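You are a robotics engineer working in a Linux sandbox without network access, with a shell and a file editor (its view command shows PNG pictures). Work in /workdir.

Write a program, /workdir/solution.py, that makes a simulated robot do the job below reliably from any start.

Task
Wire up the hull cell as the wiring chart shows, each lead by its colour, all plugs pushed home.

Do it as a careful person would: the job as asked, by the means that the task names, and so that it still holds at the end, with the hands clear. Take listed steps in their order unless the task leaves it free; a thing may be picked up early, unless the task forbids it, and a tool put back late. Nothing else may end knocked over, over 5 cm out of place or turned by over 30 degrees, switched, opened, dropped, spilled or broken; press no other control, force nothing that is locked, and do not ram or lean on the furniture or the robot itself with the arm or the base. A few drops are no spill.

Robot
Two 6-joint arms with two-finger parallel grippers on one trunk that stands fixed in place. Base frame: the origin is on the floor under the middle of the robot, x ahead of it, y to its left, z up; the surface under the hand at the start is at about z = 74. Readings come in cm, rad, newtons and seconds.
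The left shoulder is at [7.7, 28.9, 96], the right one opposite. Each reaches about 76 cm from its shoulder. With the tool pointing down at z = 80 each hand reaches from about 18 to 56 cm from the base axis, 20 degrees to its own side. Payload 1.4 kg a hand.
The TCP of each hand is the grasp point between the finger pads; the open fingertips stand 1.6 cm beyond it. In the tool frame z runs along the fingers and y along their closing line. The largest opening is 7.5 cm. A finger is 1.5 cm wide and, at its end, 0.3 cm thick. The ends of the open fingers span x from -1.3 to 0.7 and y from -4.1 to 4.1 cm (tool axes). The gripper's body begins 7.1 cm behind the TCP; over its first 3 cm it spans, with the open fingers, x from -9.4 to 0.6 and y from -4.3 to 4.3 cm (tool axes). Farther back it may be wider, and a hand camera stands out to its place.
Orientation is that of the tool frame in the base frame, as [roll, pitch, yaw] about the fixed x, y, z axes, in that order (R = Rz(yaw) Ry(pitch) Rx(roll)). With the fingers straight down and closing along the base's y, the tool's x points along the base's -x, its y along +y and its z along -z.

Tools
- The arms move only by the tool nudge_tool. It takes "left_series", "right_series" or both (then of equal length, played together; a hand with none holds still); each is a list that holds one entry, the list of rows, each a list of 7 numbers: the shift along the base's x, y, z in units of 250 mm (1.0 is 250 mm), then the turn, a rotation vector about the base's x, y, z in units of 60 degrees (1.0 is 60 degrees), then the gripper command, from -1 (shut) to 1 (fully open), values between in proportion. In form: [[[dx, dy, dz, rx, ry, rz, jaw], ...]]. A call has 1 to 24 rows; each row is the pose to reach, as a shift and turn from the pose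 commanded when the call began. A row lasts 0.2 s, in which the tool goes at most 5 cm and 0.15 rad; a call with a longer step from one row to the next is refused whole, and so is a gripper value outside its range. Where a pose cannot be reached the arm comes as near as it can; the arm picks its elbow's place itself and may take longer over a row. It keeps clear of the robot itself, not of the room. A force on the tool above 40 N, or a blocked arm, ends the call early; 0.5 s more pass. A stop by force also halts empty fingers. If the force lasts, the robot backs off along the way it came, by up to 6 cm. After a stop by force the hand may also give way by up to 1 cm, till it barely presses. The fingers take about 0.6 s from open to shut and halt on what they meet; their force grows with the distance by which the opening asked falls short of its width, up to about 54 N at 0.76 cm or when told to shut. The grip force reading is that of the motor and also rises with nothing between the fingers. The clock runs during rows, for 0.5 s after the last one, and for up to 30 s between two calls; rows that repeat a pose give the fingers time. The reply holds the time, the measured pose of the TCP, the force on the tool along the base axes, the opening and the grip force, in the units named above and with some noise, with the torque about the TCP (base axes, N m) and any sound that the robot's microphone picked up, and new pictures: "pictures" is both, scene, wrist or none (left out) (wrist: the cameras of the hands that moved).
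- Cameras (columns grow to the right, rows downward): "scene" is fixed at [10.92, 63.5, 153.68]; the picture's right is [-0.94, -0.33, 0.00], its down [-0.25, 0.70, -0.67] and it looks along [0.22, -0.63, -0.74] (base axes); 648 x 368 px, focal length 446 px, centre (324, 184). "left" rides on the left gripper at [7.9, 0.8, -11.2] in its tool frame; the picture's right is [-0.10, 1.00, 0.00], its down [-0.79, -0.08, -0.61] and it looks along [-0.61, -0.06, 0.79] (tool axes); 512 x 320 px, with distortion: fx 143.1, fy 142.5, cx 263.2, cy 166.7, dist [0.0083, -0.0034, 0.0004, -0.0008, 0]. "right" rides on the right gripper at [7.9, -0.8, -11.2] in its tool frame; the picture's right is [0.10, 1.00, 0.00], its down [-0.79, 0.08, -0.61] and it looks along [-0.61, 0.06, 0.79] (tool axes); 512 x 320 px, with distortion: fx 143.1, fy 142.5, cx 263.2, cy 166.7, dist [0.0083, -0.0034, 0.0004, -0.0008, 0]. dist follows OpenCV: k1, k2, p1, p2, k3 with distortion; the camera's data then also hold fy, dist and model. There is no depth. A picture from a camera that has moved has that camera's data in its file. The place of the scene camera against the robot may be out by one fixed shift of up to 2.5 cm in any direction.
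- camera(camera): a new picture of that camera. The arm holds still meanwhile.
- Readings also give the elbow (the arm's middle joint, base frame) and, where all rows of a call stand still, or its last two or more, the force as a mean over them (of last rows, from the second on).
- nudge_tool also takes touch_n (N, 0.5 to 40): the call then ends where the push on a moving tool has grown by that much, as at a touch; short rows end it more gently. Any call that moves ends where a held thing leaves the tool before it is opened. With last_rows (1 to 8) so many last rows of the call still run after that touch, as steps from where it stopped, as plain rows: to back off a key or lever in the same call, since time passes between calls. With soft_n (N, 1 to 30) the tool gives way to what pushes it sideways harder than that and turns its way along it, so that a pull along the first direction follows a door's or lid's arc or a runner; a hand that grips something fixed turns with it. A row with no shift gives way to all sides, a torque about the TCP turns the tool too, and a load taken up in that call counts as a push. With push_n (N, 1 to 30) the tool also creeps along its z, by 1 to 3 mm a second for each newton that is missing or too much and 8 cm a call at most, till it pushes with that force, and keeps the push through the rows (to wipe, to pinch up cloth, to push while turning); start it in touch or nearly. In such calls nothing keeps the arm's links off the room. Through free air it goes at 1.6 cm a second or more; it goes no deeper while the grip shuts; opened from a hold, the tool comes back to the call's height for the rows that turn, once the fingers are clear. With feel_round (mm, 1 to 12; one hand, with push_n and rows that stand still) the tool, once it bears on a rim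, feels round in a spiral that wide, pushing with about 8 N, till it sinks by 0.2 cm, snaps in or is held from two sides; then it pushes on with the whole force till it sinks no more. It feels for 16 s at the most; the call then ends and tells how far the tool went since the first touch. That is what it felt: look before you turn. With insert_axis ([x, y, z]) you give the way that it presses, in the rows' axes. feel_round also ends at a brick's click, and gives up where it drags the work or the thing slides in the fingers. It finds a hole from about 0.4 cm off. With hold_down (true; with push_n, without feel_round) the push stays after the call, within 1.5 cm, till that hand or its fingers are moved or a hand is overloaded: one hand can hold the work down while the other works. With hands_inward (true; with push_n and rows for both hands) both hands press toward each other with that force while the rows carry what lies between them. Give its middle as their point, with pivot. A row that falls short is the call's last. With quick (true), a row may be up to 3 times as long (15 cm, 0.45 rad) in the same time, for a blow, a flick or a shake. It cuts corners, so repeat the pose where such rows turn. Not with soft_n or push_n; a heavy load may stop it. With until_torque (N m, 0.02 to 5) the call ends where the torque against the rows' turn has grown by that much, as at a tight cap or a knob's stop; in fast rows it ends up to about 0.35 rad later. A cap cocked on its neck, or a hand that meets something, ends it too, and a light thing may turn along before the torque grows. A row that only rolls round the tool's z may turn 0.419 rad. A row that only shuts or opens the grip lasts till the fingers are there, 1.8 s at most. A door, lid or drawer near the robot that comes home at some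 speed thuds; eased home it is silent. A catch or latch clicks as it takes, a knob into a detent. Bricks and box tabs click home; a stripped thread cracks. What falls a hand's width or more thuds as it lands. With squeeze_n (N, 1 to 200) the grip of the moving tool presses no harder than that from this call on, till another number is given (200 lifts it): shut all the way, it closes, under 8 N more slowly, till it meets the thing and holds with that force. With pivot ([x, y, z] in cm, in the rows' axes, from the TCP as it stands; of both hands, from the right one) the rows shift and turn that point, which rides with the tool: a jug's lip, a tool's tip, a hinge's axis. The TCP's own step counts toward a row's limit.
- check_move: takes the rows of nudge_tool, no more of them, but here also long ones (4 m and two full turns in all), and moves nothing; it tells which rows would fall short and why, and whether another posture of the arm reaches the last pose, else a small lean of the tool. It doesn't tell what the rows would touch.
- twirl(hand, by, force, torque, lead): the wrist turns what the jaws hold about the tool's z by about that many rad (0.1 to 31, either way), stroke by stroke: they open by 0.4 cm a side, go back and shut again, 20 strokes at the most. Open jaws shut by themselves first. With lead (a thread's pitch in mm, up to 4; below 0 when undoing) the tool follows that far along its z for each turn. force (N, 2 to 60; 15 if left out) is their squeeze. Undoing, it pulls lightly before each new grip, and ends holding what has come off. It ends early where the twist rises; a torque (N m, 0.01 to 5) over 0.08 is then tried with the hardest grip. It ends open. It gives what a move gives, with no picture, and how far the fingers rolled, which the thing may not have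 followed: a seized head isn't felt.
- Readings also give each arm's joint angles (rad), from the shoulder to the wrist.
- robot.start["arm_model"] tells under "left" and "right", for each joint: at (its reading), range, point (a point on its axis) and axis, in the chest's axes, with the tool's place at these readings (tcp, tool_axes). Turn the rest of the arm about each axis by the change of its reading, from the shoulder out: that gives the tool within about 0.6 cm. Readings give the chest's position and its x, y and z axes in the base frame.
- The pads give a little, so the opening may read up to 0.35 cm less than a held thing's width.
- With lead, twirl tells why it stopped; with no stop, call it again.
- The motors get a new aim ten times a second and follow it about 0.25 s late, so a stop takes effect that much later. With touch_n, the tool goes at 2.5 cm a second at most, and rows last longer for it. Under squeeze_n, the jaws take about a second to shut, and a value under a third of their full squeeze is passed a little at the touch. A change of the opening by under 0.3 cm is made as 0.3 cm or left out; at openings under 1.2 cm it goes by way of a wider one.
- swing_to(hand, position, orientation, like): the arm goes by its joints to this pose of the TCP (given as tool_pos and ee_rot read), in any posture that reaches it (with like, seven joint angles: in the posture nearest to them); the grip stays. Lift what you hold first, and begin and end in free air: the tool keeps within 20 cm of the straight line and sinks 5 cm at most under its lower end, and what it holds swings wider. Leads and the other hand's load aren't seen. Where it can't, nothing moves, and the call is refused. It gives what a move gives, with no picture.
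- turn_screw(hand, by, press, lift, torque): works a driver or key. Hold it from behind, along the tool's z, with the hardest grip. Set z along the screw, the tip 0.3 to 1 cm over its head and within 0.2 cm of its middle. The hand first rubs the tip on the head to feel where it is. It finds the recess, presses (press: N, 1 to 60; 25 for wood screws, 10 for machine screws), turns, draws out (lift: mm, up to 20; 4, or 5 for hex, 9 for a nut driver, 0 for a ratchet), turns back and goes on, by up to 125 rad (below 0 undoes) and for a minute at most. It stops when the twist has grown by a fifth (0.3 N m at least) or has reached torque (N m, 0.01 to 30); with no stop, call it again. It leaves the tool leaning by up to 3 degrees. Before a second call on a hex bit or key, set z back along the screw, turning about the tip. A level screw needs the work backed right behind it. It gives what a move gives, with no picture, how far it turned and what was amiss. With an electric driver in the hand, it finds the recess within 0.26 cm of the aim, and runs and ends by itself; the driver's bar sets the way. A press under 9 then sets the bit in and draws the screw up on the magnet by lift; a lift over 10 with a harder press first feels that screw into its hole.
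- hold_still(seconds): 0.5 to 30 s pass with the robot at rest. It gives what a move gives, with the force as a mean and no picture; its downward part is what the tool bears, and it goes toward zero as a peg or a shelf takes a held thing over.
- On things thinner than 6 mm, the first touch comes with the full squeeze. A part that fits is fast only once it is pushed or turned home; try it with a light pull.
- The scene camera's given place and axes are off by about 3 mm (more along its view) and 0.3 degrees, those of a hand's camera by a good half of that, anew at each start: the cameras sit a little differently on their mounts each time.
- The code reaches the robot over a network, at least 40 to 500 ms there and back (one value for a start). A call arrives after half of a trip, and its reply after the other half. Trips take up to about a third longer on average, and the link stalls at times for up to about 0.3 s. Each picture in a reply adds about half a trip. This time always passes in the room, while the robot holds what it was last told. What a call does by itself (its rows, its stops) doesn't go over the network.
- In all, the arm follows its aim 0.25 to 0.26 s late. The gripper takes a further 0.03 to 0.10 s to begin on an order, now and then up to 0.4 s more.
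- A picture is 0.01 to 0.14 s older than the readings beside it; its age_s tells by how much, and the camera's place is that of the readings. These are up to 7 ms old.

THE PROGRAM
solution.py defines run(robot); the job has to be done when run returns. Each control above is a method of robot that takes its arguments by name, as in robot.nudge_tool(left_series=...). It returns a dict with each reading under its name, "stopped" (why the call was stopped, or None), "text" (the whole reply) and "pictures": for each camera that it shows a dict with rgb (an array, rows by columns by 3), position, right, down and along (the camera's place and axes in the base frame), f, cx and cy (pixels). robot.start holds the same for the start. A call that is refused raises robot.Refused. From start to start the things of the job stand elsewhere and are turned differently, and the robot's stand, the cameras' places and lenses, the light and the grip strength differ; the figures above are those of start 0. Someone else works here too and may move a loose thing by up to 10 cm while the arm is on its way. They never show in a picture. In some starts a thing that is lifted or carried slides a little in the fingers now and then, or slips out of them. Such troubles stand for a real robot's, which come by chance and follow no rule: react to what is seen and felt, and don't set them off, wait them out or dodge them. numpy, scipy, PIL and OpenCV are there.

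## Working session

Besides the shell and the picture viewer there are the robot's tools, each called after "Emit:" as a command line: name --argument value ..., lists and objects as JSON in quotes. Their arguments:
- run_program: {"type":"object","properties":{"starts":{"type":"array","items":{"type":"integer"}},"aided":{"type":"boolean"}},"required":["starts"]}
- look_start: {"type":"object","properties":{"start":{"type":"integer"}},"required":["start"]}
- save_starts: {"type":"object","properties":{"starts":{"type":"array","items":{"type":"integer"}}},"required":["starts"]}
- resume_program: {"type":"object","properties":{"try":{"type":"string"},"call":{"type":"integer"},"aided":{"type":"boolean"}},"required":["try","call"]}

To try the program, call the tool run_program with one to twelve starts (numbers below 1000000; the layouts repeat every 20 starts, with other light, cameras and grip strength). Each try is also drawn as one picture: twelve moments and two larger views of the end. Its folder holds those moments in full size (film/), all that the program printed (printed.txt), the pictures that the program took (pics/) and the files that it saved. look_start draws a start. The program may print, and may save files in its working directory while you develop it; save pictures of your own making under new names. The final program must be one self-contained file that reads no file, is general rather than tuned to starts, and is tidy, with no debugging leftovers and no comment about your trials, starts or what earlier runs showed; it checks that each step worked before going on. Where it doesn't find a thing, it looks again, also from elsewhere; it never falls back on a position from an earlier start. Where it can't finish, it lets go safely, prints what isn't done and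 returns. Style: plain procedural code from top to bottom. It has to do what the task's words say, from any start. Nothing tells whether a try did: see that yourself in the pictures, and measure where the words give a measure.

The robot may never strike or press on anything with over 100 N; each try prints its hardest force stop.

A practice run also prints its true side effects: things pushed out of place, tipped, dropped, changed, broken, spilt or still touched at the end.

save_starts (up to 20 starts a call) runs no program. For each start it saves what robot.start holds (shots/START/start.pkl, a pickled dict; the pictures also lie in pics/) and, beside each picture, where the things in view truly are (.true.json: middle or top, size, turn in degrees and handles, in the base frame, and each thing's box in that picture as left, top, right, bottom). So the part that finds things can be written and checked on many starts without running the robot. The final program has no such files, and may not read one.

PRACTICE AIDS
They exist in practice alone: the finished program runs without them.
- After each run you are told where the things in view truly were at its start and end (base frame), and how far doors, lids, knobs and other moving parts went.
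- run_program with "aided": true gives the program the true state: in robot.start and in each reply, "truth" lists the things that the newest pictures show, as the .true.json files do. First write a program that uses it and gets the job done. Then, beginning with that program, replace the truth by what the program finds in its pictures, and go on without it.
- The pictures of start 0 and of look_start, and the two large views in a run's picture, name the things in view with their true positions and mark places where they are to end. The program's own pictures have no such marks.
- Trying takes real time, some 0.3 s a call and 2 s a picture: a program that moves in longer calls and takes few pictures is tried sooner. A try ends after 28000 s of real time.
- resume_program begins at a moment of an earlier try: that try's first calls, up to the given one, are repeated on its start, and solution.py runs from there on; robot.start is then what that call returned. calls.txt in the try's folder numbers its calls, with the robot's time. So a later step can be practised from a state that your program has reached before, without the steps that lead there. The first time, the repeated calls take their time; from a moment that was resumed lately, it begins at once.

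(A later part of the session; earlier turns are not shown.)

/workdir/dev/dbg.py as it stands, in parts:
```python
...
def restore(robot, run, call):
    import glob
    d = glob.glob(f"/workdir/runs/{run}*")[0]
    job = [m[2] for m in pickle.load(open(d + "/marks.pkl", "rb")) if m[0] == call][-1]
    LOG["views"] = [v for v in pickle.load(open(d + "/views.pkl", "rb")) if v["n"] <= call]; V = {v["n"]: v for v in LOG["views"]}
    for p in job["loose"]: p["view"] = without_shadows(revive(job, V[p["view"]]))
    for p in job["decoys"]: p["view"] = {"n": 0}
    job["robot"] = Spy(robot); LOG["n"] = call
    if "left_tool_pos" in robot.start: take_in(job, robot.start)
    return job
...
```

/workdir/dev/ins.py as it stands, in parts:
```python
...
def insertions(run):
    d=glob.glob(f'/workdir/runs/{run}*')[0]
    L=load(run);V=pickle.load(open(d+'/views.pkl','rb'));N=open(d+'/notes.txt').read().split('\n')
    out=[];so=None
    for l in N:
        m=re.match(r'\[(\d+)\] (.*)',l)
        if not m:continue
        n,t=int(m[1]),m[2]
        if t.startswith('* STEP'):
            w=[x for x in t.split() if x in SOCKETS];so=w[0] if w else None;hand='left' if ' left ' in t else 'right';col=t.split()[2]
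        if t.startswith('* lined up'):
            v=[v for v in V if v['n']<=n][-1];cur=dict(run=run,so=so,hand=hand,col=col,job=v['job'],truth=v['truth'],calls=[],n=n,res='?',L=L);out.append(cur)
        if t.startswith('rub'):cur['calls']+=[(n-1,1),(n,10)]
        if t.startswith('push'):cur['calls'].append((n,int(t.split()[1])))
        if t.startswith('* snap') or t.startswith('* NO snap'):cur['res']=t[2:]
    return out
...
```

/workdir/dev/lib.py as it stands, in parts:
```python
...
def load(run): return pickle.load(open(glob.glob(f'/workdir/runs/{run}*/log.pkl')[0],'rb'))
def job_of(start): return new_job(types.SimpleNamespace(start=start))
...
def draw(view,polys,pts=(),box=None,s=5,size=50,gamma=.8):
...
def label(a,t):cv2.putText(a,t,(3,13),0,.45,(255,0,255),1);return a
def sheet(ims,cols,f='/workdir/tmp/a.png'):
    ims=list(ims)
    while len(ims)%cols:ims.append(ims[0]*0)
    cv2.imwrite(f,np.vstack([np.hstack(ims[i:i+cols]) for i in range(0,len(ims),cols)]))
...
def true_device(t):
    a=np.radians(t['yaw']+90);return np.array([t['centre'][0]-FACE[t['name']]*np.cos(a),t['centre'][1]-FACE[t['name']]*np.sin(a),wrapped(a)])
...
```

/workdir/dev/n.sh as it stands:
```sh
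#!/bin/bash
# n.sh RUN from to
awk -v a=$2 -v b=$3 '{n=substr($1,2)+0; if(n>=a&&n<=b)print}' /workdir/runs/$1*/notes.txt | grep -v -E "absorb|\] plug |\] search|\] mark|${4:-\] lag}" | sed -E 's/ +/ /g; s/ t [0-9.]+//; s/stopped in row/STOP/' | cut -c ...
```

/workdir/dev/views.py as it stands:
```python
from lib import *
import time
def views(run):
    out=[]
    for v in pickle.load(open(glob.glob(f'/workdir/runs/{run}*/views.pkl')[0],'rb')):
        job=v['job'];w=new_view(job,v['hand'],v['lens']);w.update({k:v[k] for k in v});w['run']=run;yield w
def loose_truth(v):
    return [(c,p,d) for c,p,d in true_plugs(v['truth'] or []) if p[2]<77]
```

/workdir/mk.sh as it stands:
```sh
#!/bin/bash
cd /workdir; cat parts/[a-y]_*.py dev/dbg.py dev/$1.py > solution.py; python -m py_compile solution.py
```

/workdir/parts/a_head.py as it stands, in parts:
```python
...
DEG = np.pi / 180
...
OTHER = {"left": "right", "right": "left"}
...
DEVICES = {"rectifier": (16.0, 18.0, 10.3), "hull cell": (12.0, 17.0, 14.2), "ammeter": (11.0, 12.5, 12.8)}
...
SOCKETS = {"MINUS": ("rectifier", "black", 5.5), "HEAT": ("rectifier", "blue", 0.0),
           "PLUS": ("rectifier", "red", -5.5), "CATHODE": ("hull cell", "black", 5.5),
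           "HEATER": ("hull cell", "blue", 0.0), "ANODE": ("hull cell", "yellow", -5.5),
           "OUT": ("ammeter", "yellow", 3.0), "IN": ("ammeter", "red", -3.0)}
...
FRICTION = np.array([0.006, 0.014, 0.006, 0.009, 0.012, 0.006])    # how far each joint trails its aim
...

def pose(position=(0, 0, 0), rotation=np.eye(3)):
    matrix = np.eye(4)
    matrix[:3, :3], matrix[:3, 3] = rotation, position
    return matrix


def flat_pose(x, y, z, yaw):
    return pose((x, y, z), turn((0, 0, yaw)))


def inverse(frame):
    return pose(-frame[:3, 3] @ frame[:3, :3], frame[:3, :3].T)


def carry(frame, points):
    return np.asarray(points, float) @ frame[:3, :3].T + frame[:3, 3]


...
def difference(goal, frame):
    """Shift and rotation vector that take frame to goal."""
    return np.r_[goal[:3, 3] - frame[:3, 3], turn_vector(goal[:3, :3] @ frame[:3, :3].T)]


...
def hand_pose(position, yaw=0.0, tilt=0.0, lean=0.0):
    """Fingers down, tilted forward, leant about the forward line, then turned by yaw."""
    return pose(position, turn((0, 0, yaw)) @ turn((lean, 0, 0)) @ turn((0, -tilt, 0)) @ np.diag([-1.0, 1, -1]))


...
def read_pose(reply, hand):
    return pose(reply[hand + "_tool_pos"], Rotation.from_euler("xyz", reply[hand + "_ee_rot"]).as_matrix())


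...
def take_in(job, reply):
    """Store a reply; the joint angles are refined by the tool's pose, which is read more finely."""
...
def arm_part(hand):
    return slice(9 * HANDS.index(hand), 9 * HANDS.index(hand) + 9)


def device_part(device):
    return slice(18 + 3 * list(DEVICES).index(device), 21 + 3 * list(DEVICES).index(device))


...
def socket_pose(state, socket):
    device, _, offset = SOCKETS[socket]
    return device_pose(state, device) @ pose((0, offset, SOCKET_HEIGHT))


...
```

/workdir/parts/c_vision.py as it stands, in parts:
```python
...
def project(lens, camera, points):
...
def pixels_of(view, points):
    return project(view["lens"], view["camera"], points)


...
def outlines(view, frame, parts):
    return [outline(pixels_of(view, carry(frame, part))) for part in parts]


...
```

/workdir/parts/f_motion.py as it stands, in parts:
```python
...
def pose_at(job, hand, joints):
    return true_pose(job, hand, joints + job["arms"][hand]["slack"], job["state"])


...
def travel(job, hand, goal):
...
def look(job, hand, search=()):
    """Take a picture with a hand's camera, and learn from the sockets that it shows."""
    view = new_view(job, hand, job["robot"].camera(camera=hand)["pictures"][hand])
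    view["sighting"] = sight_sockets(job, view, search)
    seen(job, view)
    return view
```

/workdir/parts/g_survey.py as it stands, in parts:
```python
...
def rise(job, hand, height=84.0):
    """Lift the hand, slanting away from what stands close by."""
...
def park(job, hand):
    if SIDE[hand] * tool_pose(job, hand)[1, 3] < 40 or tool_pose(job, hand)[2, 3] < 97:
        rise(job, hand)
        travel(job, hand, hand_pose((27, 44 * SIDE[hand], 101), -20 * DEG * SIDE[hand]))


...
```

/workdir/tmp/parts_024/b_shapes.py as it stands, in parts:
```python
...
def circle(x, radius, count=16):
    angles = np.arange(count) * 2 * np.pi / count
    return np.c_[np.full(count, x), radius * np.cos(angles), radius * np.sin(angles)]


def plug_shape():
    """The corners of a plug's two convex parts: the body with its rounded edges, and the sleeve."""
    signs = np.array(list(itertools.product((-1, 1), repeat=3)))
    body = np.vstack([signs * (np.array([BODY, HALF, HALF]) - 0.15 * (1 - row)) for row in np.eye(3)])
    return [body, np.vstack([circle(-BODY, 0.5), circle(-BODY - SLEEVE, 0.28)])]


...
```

View /workdir/tmp/a.png

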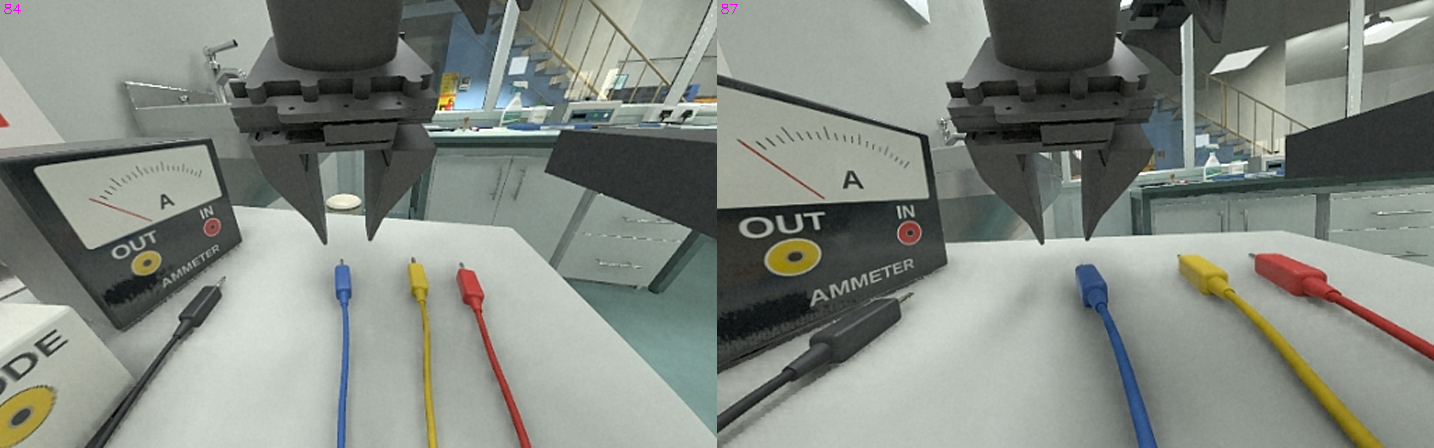

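```bash
cd /workdir/dev; cat > t26.py <<'E'
from lib import *
E=[]
for d in sorted(glob.glob('/workdir/runs/02[4-9]*/log.pkl')):
    L=pickle.load(open(d,'rb'));V=pickle.load(open(d.replace('log.pkl','views.pkl'),'rb'));j=job_of(L[0][2])
    for v in V:
        n=v['n'];h=v['hand'];k=n
        if n>=len(L) or L[n][0]!='camera':continue
        while k>0 and h+'_tool_pos' not in L[k][2]:k-=1
        p=v['lens'];C=pose(p['position'],Rotation.from_matrix(np.array([p['right'],p['down'],p['along']]).T).as_matrix())
        e=difference(C@inverse(j['arms'][h]['mount']),read_pose(L[k][2],h));a=v['job']['arms'][h]
        E.append((np.linalg.norm(e[:3]),np.linalg.norm(e[3:])/DEG,np.abs((a['aim']-a['joints'])/FRICTION).max(),a['joints'][2],d.split('/')[3],n))
A=np.array([e[:4] for e in E]);print(len(A),np.percentile(A,[50,75,90,95,99],axis=0))
for e in sorted(E)[::-1][:14]:print(np.round(e[:4],2),e[4:])
for lo,hi in ((0,1.3),(1.3,1.6),(1.6,2),(2,2.5),(2.5,3),(3,99)):
    m=(A[:,2]>lo)&(A[:,2]<=hi);print(lo,hi,m.sum(),np.percentile(A[m,0],[50,90,100]))
print([k for k in L[V[0]['n']][2] if k!='text'],[k for k in V[0]['lens']])
E
python t26.py
```

```text
803 [[ 0.05  0.1   2.06  1.88]
 [ 0.06  0.12  2.98  2.24]
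 [ 0.08  0.16  4.45  2.52]
 [ 0.09  0.18  6.13  2.64]
 [ 0.1   0.25 12.25  2.91]]
[0.18 0.38 8.79 0.72] ('027_start10', 84)
[0.14 0.19 3.41 0.65] ('027_start10', 47)
[0.13 0.21 6.23 1.02] ('027_start10', 443)
[0.11 0.16 0.91 2.62] ('027_start2', 11)
[0.11 0.11 2.02 1.67] ('028_start6', 15)
[0.11 0.05 1.86 2.22] ('024_start14', 505)
[0.11 0.15 2.01 1.57] ('024_start14', 397)
[0.11 0.08 2.24 1.67] ('027_start10', 119)
[0.1  0.11 1.2  2.27] ('027_start3', 440)
[0.1  0.11 1.21 2.86] ('027_start3', 146)
[0.1  0.12 1.77 0.6 ] ('024_start6', 491)
[0.1  0.11 5.77 2.93] ('028_start10', 155)
[0.1  0.13 6.13 0.91] ('027_start3', 443)
[0.1  0.12 3.64 1.25] ('024_start6', 478)
0 1.3 140 [0.05 0.08 0.11]
1.3 1.6 112 [0.04 0.07 0.1 ]
1.6 2 130 [0.04 0.08 0.11]
2 2.5 144 [0.04 0.08 0.11]
2.5 3 80 [0.04 0.08 0.09]
3 99 197 [0.05 0.08 0.18]
['stopped', 'taken', 'truth'] ['position', 'right', 'down', 'along', 'f', 'cx', 'cy', 'fy', 'dist', 'model', 'age_s', 'rgb']
```

```bash
cd /workdir/dev; cat > t27.py <<'E'
from views import *
ims=[]
for v in views(sys.argv[1]):
    if v['n'] in map(int,sys.argv[2:]):
        job=v['job'];T=v['truth'];off=np.mean([(job['state'][device_part(t['name'])]-true_device(t))[:2] for t in T if t['name'] in DEVICES],0)
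        polys=[pixels_of(v,carry(socket_pose(job['state'],s),circle(0,1))) for s in SOCKETS if (socket_pose(job['state'],s)[:3,3]-v['camera'][:3,3])@v['camera'][:3,2]>3]
        for c,p,d in loose_truth(v):
            f=flat_pose(*(p+(*off,0)),np.arctan2(d[1],d[0]))
            if (p-v['camera'][:3,3])@v['camera'][:3,2]>3:polys+=outlines(v,f,plug_shape())
        ims.append(label(draw(v,polys,box=(0,0,512,320),s=1.4) ,str(v['n'])))
        a=job['arms'][v['hand']];print(v['n'],a['joints'],a['slack']/DEG,np.sqrt(np.diag(job['covariance']))[arm_part(v['hand'])][:6]/DEG,job['state'][arm_part(v['hand'])][6:])
sheet(ims,2)
E
python t27.py 027_start10 84 87
```

```text
84 [ 0.94  1.11  0.72  0.67  1.42 -0.3 ] [ 0.04 -0.02 -0.   -0.01  0.09 -0.17] [0.46 0.27 0.25 0.2  0.15 0.2 ] [ 1.41  0.24 -0.12]
87 [ 0.91  1.04  1.2  -0.03  1.31 -0.3 ] [-0.2   0.09  0.12  0.18  0.55  0.14] [0.46 0.25 0.25 0.2  0.15 0.18] [ 1.43  0.22 -0.08]
```

View /workdir/tmp/a.png

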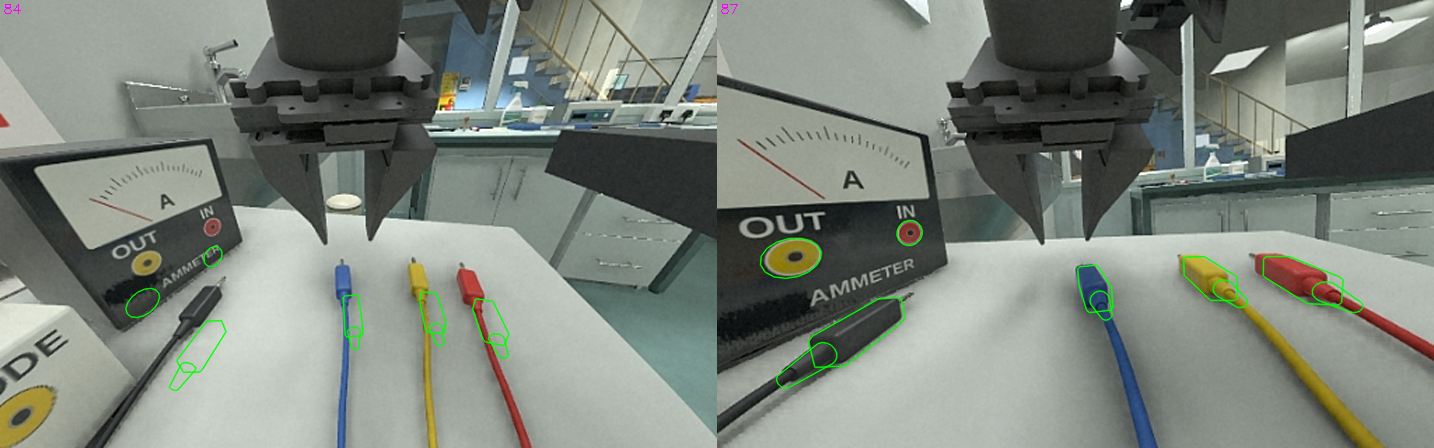

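```bash
cd /workdir/dev; cat > t28.py <<'E'
from views import *
v=[v for v in views('027_start10') if v['n']==84][0]
job=v['job'];T=v['truth'];off=np.mean([(job['state'][device_part(t['name'])]-true_device(t))[:2] for t in T if t['name'] in DEVICES],0)
P={s:socket_pose(job['state'],s)[:3,3] for s in SOCKETS}
for c,p,d in loose_truth(v):
    if p[1]<-5:P[c]=p+(*off,0)
px={'OUT':(147,263),'IN':(212,227),'ANODE':(22,417),'blue':(343,277),'yellow':(418,277),'red':(468,283),'black':(203,303)}
X=np.array([P[k] for k in px]);U=np.array([511,319])-(np.array(list(px.values()))+.5)/1.4+.5
a=job['arms']['left']
f=lambda q:(project(v['lens'],pose_at(job,'left',q)@a['mount'],X)-U).ravel()
r=least_squares(f,a['joints']);print(r.fun.round(1),r.x,a['joints'],a['aim'],pose_at(job,'left',r.x)[:3,3],v['tool'][:3,3],v['lens']['age_s'])
L=load('027_start10');print(np.array(L[83][1]['left_series'][0])[:,:6]*[25,25,25,60,60,60]);print(L[82][2]['time'],L[83][2]['time'],L[84][2]['taken'],L[85][2]['time'],L[83][2]['left_moment'])
E
python t28.py; python t27.py 027_start10 47 50
```

```text
[ 0.4 -0.1  0.6  0.2  0.   0.2 -0.2 -1.2  0.7  0.6 -0.5 -0.1 -1.   0.3] [ 0.93  1.06  0.87  0.62  1.43 -0.31] [ 0.94  1.11  0.72  0.67  1.42 -0.3 ] [ 0.94  1.14  0.67  0.7   1.41 -0.31] [ 40.79 -15.56  81.56] [ 41.76 -17.2   83.44] 0.034
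[[  0.34  -1.92  -0.46  -0.67  -0.68  -1.52]
 [  0.68  -3.83  -0.93  -1.34  -1.38  -3.03]
 [  1.02  -5.74  -1.39  -1.99  -2.08  -4.53]
 [  1.09  -7.31  -2.04  -1.85  -2.05  -6.04]
 [  1.45  -9.2   -2.51  -2.49  -2.77  -7.54]
 [  1.8  -11.08  -2.98  -3.12  -3.5   -9.04]
 [  2.15 -12.95  -3.46  -3.75  -4.24 -10.54]
 [  2.51 -14.82  -3.93  -4.37  -4.98 -12.04]
 [  2.86 -16.67  -4.41  -5.    -5.73 -13.53]
 [  2.86 -16.67  -4.41  -5.    -5.73 -13.53]]
169.4 172.0  173.9 [-0.1, -0.1, 0.06]
47 [ 0.96  1.19  0.65  0.38  1.28 -0.32] [ 0.02 -0.11 -0.19 -0.27 -0.02 -0.11] [0.47 0.38 0.44 0.34 0.21 0.29] [ 1.41  0.29 -0.03]
50 [0.2  0.49 1.77 0.74 1.82 1.54] [ 0.03 -0.14 -0.13 -0.04 -0.04  0.02] [0.46 0.35 0.4  0.34 0.19 0.26] [1.47 0.26 0.07]
```

```bash
cd /workdir/dev; cat > t29.py <<'E'
from lib import *
R=[]
for d in sorted(glob.glob('/workdir/runs/02[4-9]*/log.pkl')):
    L=pickle.load(open(d,'rb'));V=pickle.load(open(d.replace('log.pkl','views.pkl'),'rb'))
    for v in V:
        a=v['job']['arms'][v['hand']]
        if a['joints'][2]<1.1:print(d.split('/')[3],v['n'],v['hand'][0],a['joints'][1:4],((a['aim']-a['joints'])*1e3)[1:4].round(),list(v['sighting'][3]),(a['slack']/DEG)[1:4],v['lens']['age_s'])
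E
python t29.py | cut -c1-150; bash n.sh 027_start10 44 48 XXX
```

```text
024_start14 335 l [1.24 0.55 0.69] [-15.  50. -28.] ['IN'] [ 0.03  0.01 -0.04] 0.093
024_start14 380 r [0.98 1.08 0.29] [11. -2. -2.] ['PLUS'] [0.06 0.09 0.15] 0.091
024_start14 382 r [0.98 1.06 0.44] [11. -3. 10.] [] [0.06 0.09 0.15] 0.075
024_start14 384 r [0.98 1.06 0.42] [-24.  21. -10.] [] [0.06 0.09 0.15] 0.105
024_start6 56 l [1.06 0.94 0.41] [-2.  1.  5.] ['OUT'] [0.06 0.07 0.1 ] 0.11
024_start6 143 r [1.07 0.89 0.4 ] [ 5.  3. 20.] [] [ 0.14 -0.04 -0.02] 0.109
024_start6 332 l [0.88 1.07 1.18] [-25. -17.  26.] ['PLUS'] [-0.05 -0.08 -0.13] 0.104
024_start6 491 l [1.13 0.6  1.39] [ 9. -8. 16.] [] [0.01 0.01 0.02] 0.13
024_start6 499 l [0.9  1.07 1.16] [ 2. 11. -4.] ['PLUS', 'ANODE'] [0.05 0.11 0.25] 0.113
024_start6 501 l [0.89 1.09 1.15] [-25.  -3.   4.] ['ANODE'] [0.1  0.14 0.24] 0.11
024_start6 529 l [1.03 0.75 1.34] [-21.   4.  -1.] ['ANODE', 'IN'] [0.03 0.1  0.34] 0.118
024_start6 542 l [1.25 0.41 1.48] [-39.  85. -44.] ['ANODE', 'IN'] [0.05 0.07 0.17] 0.125
024_start6 544 l [1.24 0.38 1.5 ] [-68. 100. -58.] ['ANODE', 'IN'] [0.1  0.11 0.19] 0.129
024_start6 547 l [1.22 0.71 1.18] [-33.  40. -24.] ['ANODE'] [0.08 0.09 0.11] 0.123
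027_start10 33 r [1.07 0.61 1.46] [ 23. -29.  18.] ['PLUS', 'CATHODE', 'IN'] [0.04 0.04 0.03] 0.034
027_start10 47 l [1.19 0.65 0.38] [ 36. -20.  21.] [] [-0.11 -0.19 -0.27] 0.022
027_start10 84 l [1.11 0.72 0.67] [ 33. -53.  32.] [] [-0.02 -0.   -0.01] 0.034
027_start10 208 r [0.94 0.78 1.43] [ 15. -14.   7.] ['PLUS', 'CATHODE', 'HEATER', 'ANODE'] [-0.01  0.01  0.09] 0.049
027_start10 217 l [0.86 0.89 1.25] [13. -3.  5.] ['CATHODE', 'HEATER', 'ANODE', 'OUT', 'IN'] [0.05 0.06 0.08] 0.029
027_start10 226 r [1.03 0.87 0.87] [ 8.  4. -7.] [] [-0.02 -0.03 -0.04] 0.033
027_start10 424 l [0.96 0.8  1.23] [ 30. -53.  30.] [] [0.16 0.13 0.13] 0.021
027_start10 443 l [0.91 1.02 1.04] [ 49. -37.  23.] [] [0.16 0.13 0.13] 0.024
027_start10 480 r [1.27 0.39 1.05] [ -25.   95. -123.] ['CATHODE'] [0.06 0.08 0.18] 0.043
027_start2 33 r [0.98 0.77 1.33] [ 17. -12.   9.] ['MINUS', 'PLUS', 'CATHODE', 'OUT', 'IN'] [-0.05 -0.07 -0.1 ] 0.041
027_start3 33 r [1.01 0.74 1.42] [ 17. -15.   1.] ['MINUS', 'HEAT', 'CATHODE', 'HEATER', 'ANODE'] [ 0.04 -0.03 -0.18] 0.087
027_start3 79 l [1.01 0.94 0.67] [ 22. -22.  14.] ['IN'] [0.03 0.04 0.05] 0.111
027_start3 106 l [1.17 0.61 0.94] [ 18. -13.   8.] ['IN'] [0.02 0.03 0.05] 0.104
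027_start3 224 l [0.88 0.96 1.29] [ 19. -13.  10.] ['MINUS', 'CATHODE', 'IN'] [-0.11 -0.09 -0.06] 0.087
027_start3 226 l [0.95 1.06 0.61] [ 35. -52.  27.] [] [-0.11 -0.09 -0.06] 0.117
027_start3 267 r [0.99 0.84 1.17] [ 24. -26.  12.] ['CATHODE'] [-0.03 -0.04 -0.07] 0.09
027_start3 279 l [1.05 0.82 1.27] [ -9.  45. -21.] [] [-0.03 -0.01  0.02] 0.086
027_start3 282 l [1.04 1.08 1.01] [  6.  31. -12.] [] [-0.03 -0.01  0.02] 0.113
027_start3 295 l [0.98 0.92 1.24] [-44.  37. -14.] [] [-0.03 -0.01  0.02] 0.099
027_start3 297 l [1.28 0.35 1.5 ] [-42. 102. -39.] [] [-0.03 -0.01  0.02] 0.113
027_start3 300 l [1.11 0.9  1.1 ] [ 8. 31. -8.] [] [-0.03 -0.01  0.02] 0.113
027_start3 314 l [1.08 0.7  1.36] [-32.  29.  -4.] [] [-0.03 -0.01  0.02] 0.09
027_start3 347 r [0.85 1.07 1.35] [9. 0. 0.] [] [-0.03 -0.04 -0.07] 0.106
027_start3 376 r [0.88 0.9  1.38] [ 38. -49.  35.] ['CATHODE'] [-0.19 -0.27 -0.46] 0.1
027_start3 434 r [0.89 0.89 1.39] [ 32. -47.  33.] [] [-0.19 -0.27 -0.46] 0.101
027_start3 443 l [0.88 0.91 1.36] [ 23. -37.  22.] [] [-0.07 -0.17 -0.31] 0.108
027_start7 33 r [0.96 0.82 1.33] [11. -6.  9.] ['PLUS', 'CATHODE', 'IN'] [-0.01 -0.02 -0.05] 0.117
027_start7 128 l [1.18 0.76 0.36] [ 19. -12.   5.] [] [-0.   -0.01 -0.03] 0.104
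027_start7 131 l [1.18 0.97 0.14] [ 31. -22.  -0.] ['IN'] [0.07 0.06 0.07] 0.111
027_start7 319 l [0.81 1.08 1.24] [ 7. 10.  8.] [] [-0.   -0.01 -0.03] 0.095
027_start7 404 r [1.04 0.73 1.41] [-10. -33.  24.] [] [0.03 0.04 0.05] 0.113
028_start10 33 r [1.08 0.58 1.49] [12. -7.  2.] ['PLUS', 'CATHODE', 'IN'] [ 0.03  0.01 -0.04] 0.044
028_start14 33 r [0.98 0.78 1.37] [ 16. -12.   9.] ['MINUS', 'HEAT', 'HEATER', 'ANODE'] [ 0.04 -0.01 -0.13] 0.103
028_start4 33 r [0.99 0.78 1.44] [ 14. -10.   4.] ['CATHODE'] [-0.03 -0.03 -0.05] 0.021
028_start6 33 r [0.96 0.8  1.31] [ 20. -20.  12.] ['MINUS'] [-0.02 -0.02 -0.  ] 0.101
028_start6 48 r [1.09 0.71 1.05] [ 26. -28.  21.] ['MINUS'] [0.02 0.02 0.04] 0.101
[44] * STEP blue [ 42.98 -24.19] -90 left HEATER skew/tilt/lean [12, 46, 0] clutter 0.03 cost 0.36 share 0.93 r 30
[45] l 24 [40.28, -9.93, 86.9] F [-4.8, 7.0, 0.4] gap 3.51 0.10 
[46] l 10 [42.35, -27.71, 87.61] F [-12.1, 16.3, -0.6] gap 3.51 0.10 
[46] lag left [ 3.28 36.03 -20.45 20.96 -6.06 -5.51]
[47] * STEP blue [43.77 22.66] 91 left HEAT skew/tilt/lean [-12, 46, 0] clutter 0.13 cost 0.90 share 0.94 r 31
[48] l 24 [37.91, 7.31, 85.51] F [1.3, -1.5, -0.4] gap 3.51 0.10 
```

View /workdir/tmp/a.png

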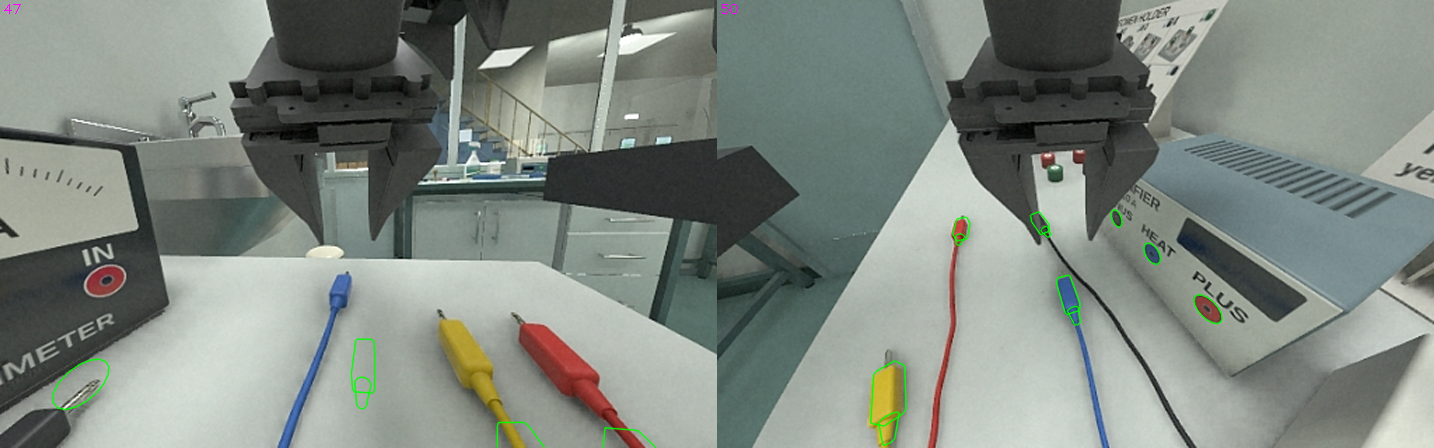

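```bash
cd /workdir/dev; cat > t28.py <<'E'
from views import *
v=[v for v in views('027_start10') if v['n']==47][0]
job=v['job'];T=v['truth'];off=np.mean([(job['state'][device_part(t['name'])]-true_device(t))[:2] for t in T if t['name'] in DEVICES],0)
P={s:socket_pose(job['state'],s)[:3,3] for s in SOCKETS}
for c,p,d in loose_truth(v):
    if p[1]<-5:P[c]=p+(*off,0)
print(P)
px={'IN':(105,280),'blue':(341,292),'yellow':(466,352),'red':(556,357)}
X=np.array([P[k] for k in px]);U=np.array([511,319])-(np.array(list(px.values()))+.5)/1.4+.5
a=job['arms']['left']
f=lambda q:(project(v['lens'],pose_at(job,'left',q)@a['mount'],X)-U).ravel()
r=least_squares(f,a['joints']);print(r.fun.round(1),r.x,a['joints'],a['aim'],pose_at(job,'left',r.x)[:3,3],v['tool'][:3,3],v['lens']['age_s'])
e=difference(pose_at(job,'left',r.x),v['tool']);print(e[:3],e[3:]/DEG)
L=load('027_start10');print(np.array(L[46][1]['left_series'][0])[:,:6]*[25,25,25,60,60,60]);print(L[45][2]['time'],L[46][2]['time'],L[48][2]['time'],L[47][2]['text'][:600]);print(L[46][2]['text'][:700])
E
python t28.py; sed -n 44,49p ../runs/027_start10/calls.txt
```

```text
{'MINUS': array([51.01, 27.77, 78.2 ]), 'HEAT': array([51.66, 22.3 , 78.2 ]), 'PLUS': array([52.3 , 16.84, 78.2 ]), 'CATHODE': array([49.04,  6.59, 78.2 ]), 'HEATER': array([50.03,  1.18, 78.2 ]), 'ANODE': array([51.02, -4.23, 78.2 ]), 'OUT': array([ 56.39, -12.38,  78.2 ]), 'IN': array([ 56.21, -18.37,  78.2 ]), 'red': array([ 31.02, -19.02,  74.7 ]), 'yellow': array([ 35.31, -19.02,  74.7 ]), 'black': array([ 52.4 , -12.42,  74.7 ]), 'blue': array([ 42.62, -24.22,  74.7 ])}
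[ 0.3 -0.  -1.1 -0.3  0.7  0.8 -0.2 -0.5] [ 0.94  1.13  0.89  0.28  1.25 -0.33] [ 0.96  1.19  0.65  0.38  1.28 -0.32] [ 0.96  1.22  0.63  0.4   1.28 -0.33] [ 41.86 -22.25  80.98] [ 43.08 -24.64  84.68] 0.022
[-1.22  2.39 -3.7 ] [ 2.47  3.38 -0.64]
[[  0.19  -1.98  -0.05  -0.88  -1.26  -2.18]
 [  0.38  -3.96  -0.1   -1.76  -2.52  -4.36]
 [  0.32  -5.64  -0.41  -1.84  -3.05  -6.54]
 [  0.53  -7.6   -0.47  -2.7   -4.34  -8.71]
 [  0.73  -9.56  -0.54  -3.56  -5.63 -10.88]
 [  0.94 -11.51  -0.61  -4.42  -6.93 -13.04]
 [  1.14 -13.46  -0.68  -5.27  -8.24 -15.21]
 [  1.35 -15.4   -0.75  -6.12  -9.56 -17.37]
 [  1.56 -17.34  -0.82  -6.97 -10.88 -19.52]
 [  1.56 -17.34  -0.82  -6.97 -10.88 -19.52]]
82.7 85.2 91.5 taken
time: 85.2
left_tool_pos: [42.35, -27.71, 87.61]
left_ee_rot: [2.986, 0.946, 1.637]
left_ft_force: [-12.1, 16.3, -0.6]
left_moment: [-0.09, -0.01, 0.08]
left_finger_gap: 3.51
left_grip_force: 0.1
left_joint angles: [0.958, 1.187, 0.0, 0.651, 0.38, 1.283, -0.321]
left_elbow: [21.19, 8.3, 105.89]
right_tool_pos: [27.82, -43.92, 100.81]
right_ee_rot: [-3.138, -0.007, -2.759]
right_ft_force: [0.0, 0.8, -1.9]
right_moment: [-0.08, -0.02, -0.07]
right_finger_gap: 7.49
right_grip_force: 0.1
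right_joint angles: [-0.438, 0.061, 0.0, 1.651, 1.431, 1.578, -0.82]
right_elbow: [9.3, -31.5, 122.4]
left joints allow a turn about the tool's z of: [1.745, -2.443]
chest position: [0.0, 0.0, 96.01]
chest axes:
44 76.6 s camera
45 82.7 s nudge_tool
46 85.2 s nudge_tool
47 85.3 s camera
48 91.5 s nudge_tool
49 94.8 s nudge_tool
```

```bash
cd /workdir/dev; cat > t28.py <<'E'
from views import *
PX={47:{'IN':(105,280),'blue':(341,292),'yellow':(466,352),'red':(556,357)},84:{'OUT':(147,263),'IN':(212,227),'ANODE':(22,417),'blue':(343,277),'yellow':(418,277),'red':(468,283),'black':(203,303)}}
for v in views('027_start10'):
  if v['n'] in PX:
    job=v['job'];T=v['truth'];off=np.mean([(job['state'][device_part(t['name'])]-true_device(t))[:2] for t in T if t['name'] in DEVICES],0)
    P={s:socket_pose(job['state'],s)[:3,3] for s in SOCKETS}
    for c,p,d in loose_truth(v):
        if p[1]<-5:P[c]=p+(*off,0)
    px=PX[v['n']]
    X=np.array([P[k] for k in px]);U=np.array([511,319])-(np.array(list(px.values()))+.5)/1.4+.5
    a=job['arms']['left']
    for J in ([1],[2],[3],[1,2],[1,3],[2,3],[1,2,3]):
        def f(d):
            q=a['joints'].copy();q[J]+=d;return (project(v['lens'],pose_at(job,'left',q)@a['mount'],X)-U).ravel()
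        r=least_squares(f,np.zeros(len(J)));print(v['n'],J,r.x.round(3),np.sqrt((r.fun**2).mean()).round(1))
for run,ns in (('027_start3',(78,105,225,296)),('027_start7',(127,130)),('024_start14',(334,)),('027_start10',(32,46,83,85,86,225,423,442))):
    L=load(run)
    for n in ns:
        r=L[n][2];h='left' if 'left_series' in L[n][1] else 'right'
        if h+'_tool_pos' in r:print(run,n,h,r[h+'_tool_pos'],r[h+'_ft_force'],r[h+'_joint angles'],r[h+'_elbow'])
E
python t28.py
```

```text
47 [1] [0.09] 16.5
47 [2] [0.1] 4.4
47 [3] [0.15] 16.2
47 [1, 2] [0.  0.1] 4.4
47 [1, 3] [0.05 0.08] 5.1
47 [2, 3] [ 0.11 -0.01] 4.4
47 [1, 2, 3] [-0.08  0.28 -0.15] 3.7
84 [1] [0.05] 14.3
84 [2] [0.07] 5.7
84 [3] [0.09] 5.8
84 [1, 2] [-0.03  0.1 ] 3.1
84 [1, 3] [0.02 0.07] 3.3
84 [2, 3] [0.04 0.05] 3.2
84 [1, 2, 3] [-0.07  0.19 -0.08] 3.0
027_start3 78 left [33.16, -20.55, 83.57] [-4.2, 8.7, -0.4] [1.096, 1.007, 0.0, 0.944, 0.67, 1.639, 0.021] [17.11, 8.4, 110.11]
027_start3 105 left [40.93, -16.66, 83.79] [-4.8, 6.4, 0.3] [0.89, 1.166, 0.0, 0.613, 0.935, 1.283, -0.632] [22.49, 9.59, 106.39]
027_start3 225 left [27.98, -21.94, 83.47] [-3.0, 8.4, -0.1] [1.157, 0.946, 0.0, 1.065, 0.613, 1.452, -0.278] [15.4, 8.59, 111.39]
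027_start3 296 left [51.63, 47.92, 83.95] [-3.9, -1.6, 0.3] [-0.421, 1.283, 0.0, 0.346, 1.504, 1.602, 0.691] [30.89, 41.11, 103.49]
027_start7 127 left [39.34, -27.64, 83.54] [-4.9, 10.6, -0.1] [1.054, 1.182, 0.0, 0.761, 0.358, 1.513, -0.335] [19.1, 7.0, 106.0]
027_start7 130 left [41.25, -25.45, 78.85] [-2.5, 5.7, 2.5] [1.007, 1.182, 0.0, 0.962, 0.145, 1.487, -0.363] [20.09, 7.68, 106.01]
024_start14 334 left [37.98, -25.42, 84.33] [-4.6, 10.9, -0.2] [1.126, 1.244, 0.0, 0.546, 0.684, 2.019, 0.569] [17.61, 5.62, 104.49]
027_start10 32 right [34.61, 7.47, 87.97] [1.0, 1.8, 1.0] [0.852, 1.068, 0.0, 0.614, 1.464, 1.576, 0.82] [22.5, -11.1, 108.72]
027_start10 46 left [42.35, -27.71, 87.61] [-12.1, 16.3, -0.6] [0.958, 1.187, 0.0, 0.651, 0.38, 1.283, -0.321] [21.19, 8.3, 105.89]
027_start10 83 left [41.65, -20.67, 85.59] [-8.5, 13.4, -2.2] [0.939, 1.108, 0.0, 0.723, 0.665, 1.421, -0.3] [21.1, 9.3, 107.8]
027_start10 85 left [43.33, -22.14, 82.95] [8.4, -11.2, -2.2] [0.901, 1.011, 0.0, 1.176, 0.044, 1.304, -0.291] [21.09, 10.89, 109.99]
027_start10 86 left [43.14, -22.69, 81.51] [1.2, -1.2, 2.2] [0.911, 1.037, 0.0, 1.199, -0.031, 1.314, -0.3] [21.21, 10.51, 109.38]
027_start10 225 right [31.62, 19.37, 83.67] [-5.7, -8.8, -0.1] [1.04, 1.033, 0.0, 0.869, 0.867, 1.218, -0.759] [18.5, -8.71, 109.5]
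027_start10 423 left [33.95, -11.09, 88.29] [-8.3, 11.6, -3.1] [0.913, 0.958, 0.0, 0.798, 1.234, 1.592, 0.871] [20.39, 11.3, 111.19]
027_start10 442 left [44.33, 60.37, 85.27] [-9.6, -6.8, -2.0] [-0.6, 0.908, 0.0, 1.016, 1.04, 1.606, -0.702] [24.8, 42.91, 112.21]
```

```bash
cd /workdir; cat > dev/x9.py <<'E'

def run(robot):
    L = pickle.load(open(__import__("glob").glob("/workdir/runs/027_start10/log.pkl")[0], "rb"))
    def shot(tag):
        p = robot.camera(camera="left")["pictures"]["left"]; rgb = p["rgb"].astype(float)
        m = (rgb[..., 0] > 1.8 * rgb[..., 1]) & (rgb[..., 0] > 80); m[:, :380] = False
        print(tag, "ring", np.array(ndimage.center_of_mass(m)), "cam", np.array(p["position"]), p["age_s"])
    def tell(r): print("  ", r["time"], r["left_tool_pos"], r["left_ft_force"], r["left_joint angles"])
    tell(robot.nudge_tool(**L[46][1])); shot("a"); shot("b"); shot("c")
    tell(robot.hold_still(seconds=0.5)); shot("d")
    tell(robot.hold_still(seconds=2)); shot("e")
    tell(robot.nudge_tool(left_series=[[[0, 0.02 * (-1) ** k, 0, 0, 0, 0, 0] for k in range(6)] + [[0] * 7] * 2])); shot("f")
E
./mk.sh x9
```

```text
(no output)
```

Emit:
resume_program --try "027_start10" --call 45 --aided true

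```text
start 10: the program ran to its end; ended at 92 s after 10 calls; force stops 0; side effects: none; picture: runs/029_start10/film.png
truly, at the start (base frame, cm): red lead middle [33.7, 8.1, 74.3]; red plug middle [34.7, 35.8, 74.7], turned 37.0 degrees; red plug middle [32.7, -19.5, 74.7], turned 94.0 degrees; yellow lead middle [35.3, 0.1, 74.4]; yellow plug middle [31.5, 19.4, 74.7], turned -115.0 degrees; yellow plug middle [37.0, -19.5, 74.7], turned 43.0 degrees; black lead middle [49.6, 10.4, 74.3]; black plug middle [44.9, 33.6, 74.7], turned 81.0 degrees; black plug middle [54.1, -12.9, 74.7], turned 90.0 degrees; blue lead middle [44.8, -1.1, 74.3]; blue plug middle [45.5, 22.6, 74.7], turned 92.0 degrees; blue plug middle [44.3, -24.7, 74.7], turned 92.0 degrees; hull cell middle [57.6, 1.9, 81.1], turned -80.0 degrees; rectifier middle [61.5, 22.9, 79.1], turned -84.0 degrees; green specimen middle [43.5, 46.0, 75.2], turned 58.0 degrees; ammeter middle [63.5, -16.0, 80.4], turned -92.0 degrees
truly, at the end (base frame, cm): red lead middle [33.7, 8.1, 74.3]; red plug middle [34.7, 35.8, 74.7], turned 37.0 degrees; red plug middle [32.7, -19.5, 74.7], turned 94.0 degrees; yellow lead middle [35.3, 0.1, 74.4]; yellow plug middle [31.5, 19.4, 74.7], turned -115.0 degrees; yellow plug middle [37.0, -19.5, 74.7], turned 43.0 degrees; black lead middle [49.6, 10.4, 74.3]; black plug middle [44.9, 33.6, 74.7], turned 81.0 degrees; black plug middle [54.1, -12.9, 74.7], turned 90.0 degrees; blue lead middle [44.8, -1.1, 74.3]; blue plug middle [45.5, 22.6, 74.7], turned 92.0 degrees; blue plug middle [44.3, -24.7, 74.7], turned 92.0 degrees; ammeter middle [63.5, -16.0, 80.4], turned -92.0 degrees; hull cell middle [57.6, 1.9, 81.1], turned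 -80.0 degrees
   85.4 [42.43, -27.7, 86.86] [-10.3, 15.0, -1.1] [0.96, 1.203, 0.0, 0.646, 0.377, 1.288, -0.319]
a ring [127.62 435.84] cam [ 40.4  -13.92  86.74] 0.029
b ring [130.11 435.41] cam [ 40.24 -13.71  86.46] 0.039
c ring [127.87 435.25] cam [ 40.22 -13.66  86.42] 0.029
   86.7 [42.22, -27.41, 86.17] [-9.2, 12.7, -1.0] [0.958, 1.206, 0.0, 0.651, 0.389, 1.288, -0.319]
d ring [ 88.63 435.96] cam [ 40.35 -13.81  86.7 ] 0.026
   89.4 [42.22, -27.43, 86.19] [-7.7, 11.3, -1.3] [0.96, 1.206, 0.0, 0.649, 0.389, 1.286, -0.319]
e ring [ 88.13 436.44] cam [ 40.35 -13.83  86.72] 0.037
   91.7 [41.94, -27.47, 85.2] [5.9, -6.6, 0.9] [0.962, 1.236, 0.0, 0.618, 0.41, 1.278, -0.325]
f ring [101.92 445.  ] cam [ 40.23 -13.84  85.95] 0.023
```

```bash
cd /workdir; ls runs/029_start10/pics | tr '\n' ' '; python - <<'E'
import cv2,glob,numpy as np
F=sorted(glob.glob('/workdir/runs/029_start10/pics/*left.png'))[-6:]
I=[cv2.imread(f)[::-1,::-1] for f in F]
cv2.imwrite('/workdir/tmp/a.png',np.vstack([np.hstack(I[:3]),np.hstack(I[3:])]))
E
```

```text
061_left.json 061_left.png 062_left.json 062_left.png 063_left.json 063_left.png 065_left.json 065_left.png 068_left.json 068_left.png 070_left.json 070_left.png 
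```

View /workdir/tmp/a.png

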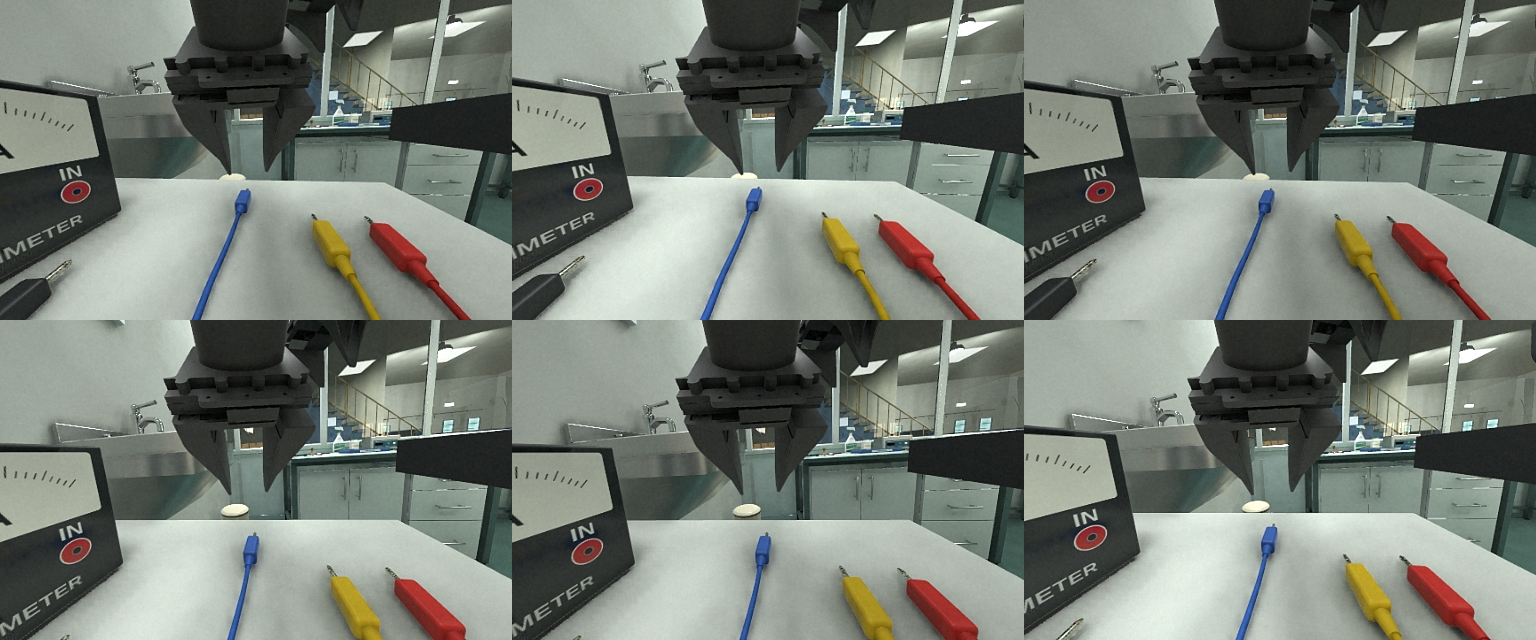

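```bash
cd /workdir; grep -m3 "mark step" runs/027_start10/notes.txt; cat > dev/x9.py <<'E'

def run(robot):
    job = restore(robot, "027_start10", 31); job["sounds"] = []
    def pic(h): return job["robot"].camera(camera=h)["pictures"][h]
    def cam(p): return pose(p["position"], Rotation.from_matrix(np.array([p["right"], p["down"], p["along"]]).T).as_matrix())
    def flow(p, q):
        a, b = (cv2.cvtColor(x["rgb"], cv2.COLOR_RGB2GRAY) for x in (p, q)); m = np.full(a.shape, 255, np.uint8); m[130:, 180:340] = 0
        P = cv2.goodFeaturesToTrack(a, 80, 0.02, 8, mask=m); Q, ok, _ = cv2.calcOpticalFlowPyrLK(a, b, P, None, maxLevel=4)
        d = (Q - P)[ok > 0]; e = difference(cam(q), cam(p))
        return "%5.1f%5.1f(%.2f)" % (*np.median(d, 0), np.linalg.norm(e[:3]))
    def test(h, goal, tag):
        try: park(job, OTHER[h]); rise(job, h); travel(job, h, goal)
        except Trouble as t: print(tag, t); return
        P = [pic(h)]; j = job["arms"][h]["joints"]; F = job["reply"][h + "_ft_force"]
        for s in (0.5, 0.5): take_in(job, job["robot"].hold_still(seconds=s)); P.append(pic(h))
        print(tag, h[0], j[1:4], np.round(F), *[flow(P[k], P[k + 1]) for k in range(2)])
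    for h, x, y, z, yaw, tilt in (("left", 36, 10, 84, 0, 46), ("left", 42, -17, 83, -75, 30), ("left", 36, 0, 84, -40, 30), ("left", 36, -12, 84, -80, 14), ("left", 42, 24, 84, 90, 14), ("left", 40, 12, 82, 0, 46),
                                  ("left", 50, 45, 86, 70, 0), ("left", 40, 12, 82, 0, 46), ("left", 33, -21, 84, -80, 14), ("right", 40, -12, 82, 0, 46), ("right", 33, 21, 84, 80, 14), ("right", 40, -12, 82, 0, 46), ("right", 42, 17, 83, 75, 30)):
        test(h, hand_pose((x, y, z), yaw * DEG, tilt * DEG), "%d,%d" % (x, y))
E
./mk.sh x9
```

```text
[31] mark step cpu 4
[44] mark step cpu 6
[47] mark step cpu 7
```

Emit:
resume_program --try "027_start10" --call 31 --aided true

```text
start 10: the program crashed; ended at 54 s after 0 calls; force stops 0; side effects: none; picture: runs/030_start10/film.png
truly, at the start (base frame, cm): red lead middle [33.7, 8.1, 74.3]; red plug middle [34.7, 35.8, 74.7], turned 37.0 degrees; red plug middle [32.7, -19.5, 74.7], turned 94.0 degrees; yellow lead middle [35.3, 0.1, 74.4]; yellow plug middle [31.5, 19.4, 74.7], turned -115.0 degrees; yellow plug middle [37.0, -19.5, 74.7], turned 43.0 degrees; black lead middle [49.6, 10.4, 74.3]; black plug middle [44.9, 33.6, 74.7], turned 81.0 degrees; black plug middle [54.1, -12.9, 74.7], turned 90.0 degrees; blue lead middle [44.8, -1.1, 74.3]; blue plug middle [45.5, 22.6, 74.7], turned 92.0 degrees; blue plug middle [44.3, -24.7, 74.7], turned 92.0 degrees; hull cell middle [57.6, 1.9, 81.1], turned -80.0 degrees; rectifier middle [61.5, 22.9, 79.1], turned -84.0 degrees; green specimen middle [43.5, 46.0, 75.2], turned 58.0 degrees; ammeter middle [63.5, -16.0, 80.4], turned -92.0 degrees
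truly, at the end (base frame, cm): red lead middle [33.7, 8.1, 74.3]; red plug middle [34.7, 35.8, 74.7], turned 37.0 degrees; red plug middle [32.7, -19.5, 74.7], turned 94.0 degrees; yellow lead middle [35.3, 0.1, 74.4]; yellow plug middle [31.5, 19.4, 74.7], turned -115.0 degrees; yellow plug middle [37.0, -19.5, 74.7], turned 43.0 degrees; black lead middle [49.6, 10.4, 74.3]; black plug middle [44.9, 33.6, 74.7], turned 81.0 degrees; black plug middle [54.1, -12.9, 74.7], turned 90.0 degrees; blue lead middle [44.8, -1.1, 74.3]; blue plug middle [45.5, 22.6, 74.7], turned 92.0 degrees; blue plug middle [44.3, -24.7, 74.7], turned 92.0 degrees; hull cell middle [57.6, 1.9, 81.1], turned -80.0 degrees; green specimen middle [43.5, 46.0, 75.2], turned 58.0 degrees; black specimen middle [43.5, 52.0, 75.2], turned -90.0 degrees; rectifier middle [61.5, 22.9, 79.1], turned -84.0 degrees
Traceback (most recent call last):
  File "solution.py", line 1632, in run
    job = restore(robot, "027_start10", 31); job["sounds"] = []
  File "solution.py", line 1625, in restore
    if "left_tool_pos" in robot.start: take_in(job, robot.start)
                                       ~~~~~~~^^^^^^^^^^^^^^^^^^
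  File "solution.py", line 203, in take_in
    job["sounds"] += [str(reply["heard"])] if reply.get("heard") else []
    ~~~^^^^^^^^^^
KeyError: 'sounds'
```

```bash
cd /workdir; sed -i 's/    job\["robot"\] = Spy(robot); LOG\["n"\] = call/    job["robot"] = Spy(robot); LOG["n"] = call; job.setdefault("sounds", []); job.setdefault("wedged", set())/' dev/dbg.py; ./mk.sh x9
```

```text
(no output)
```

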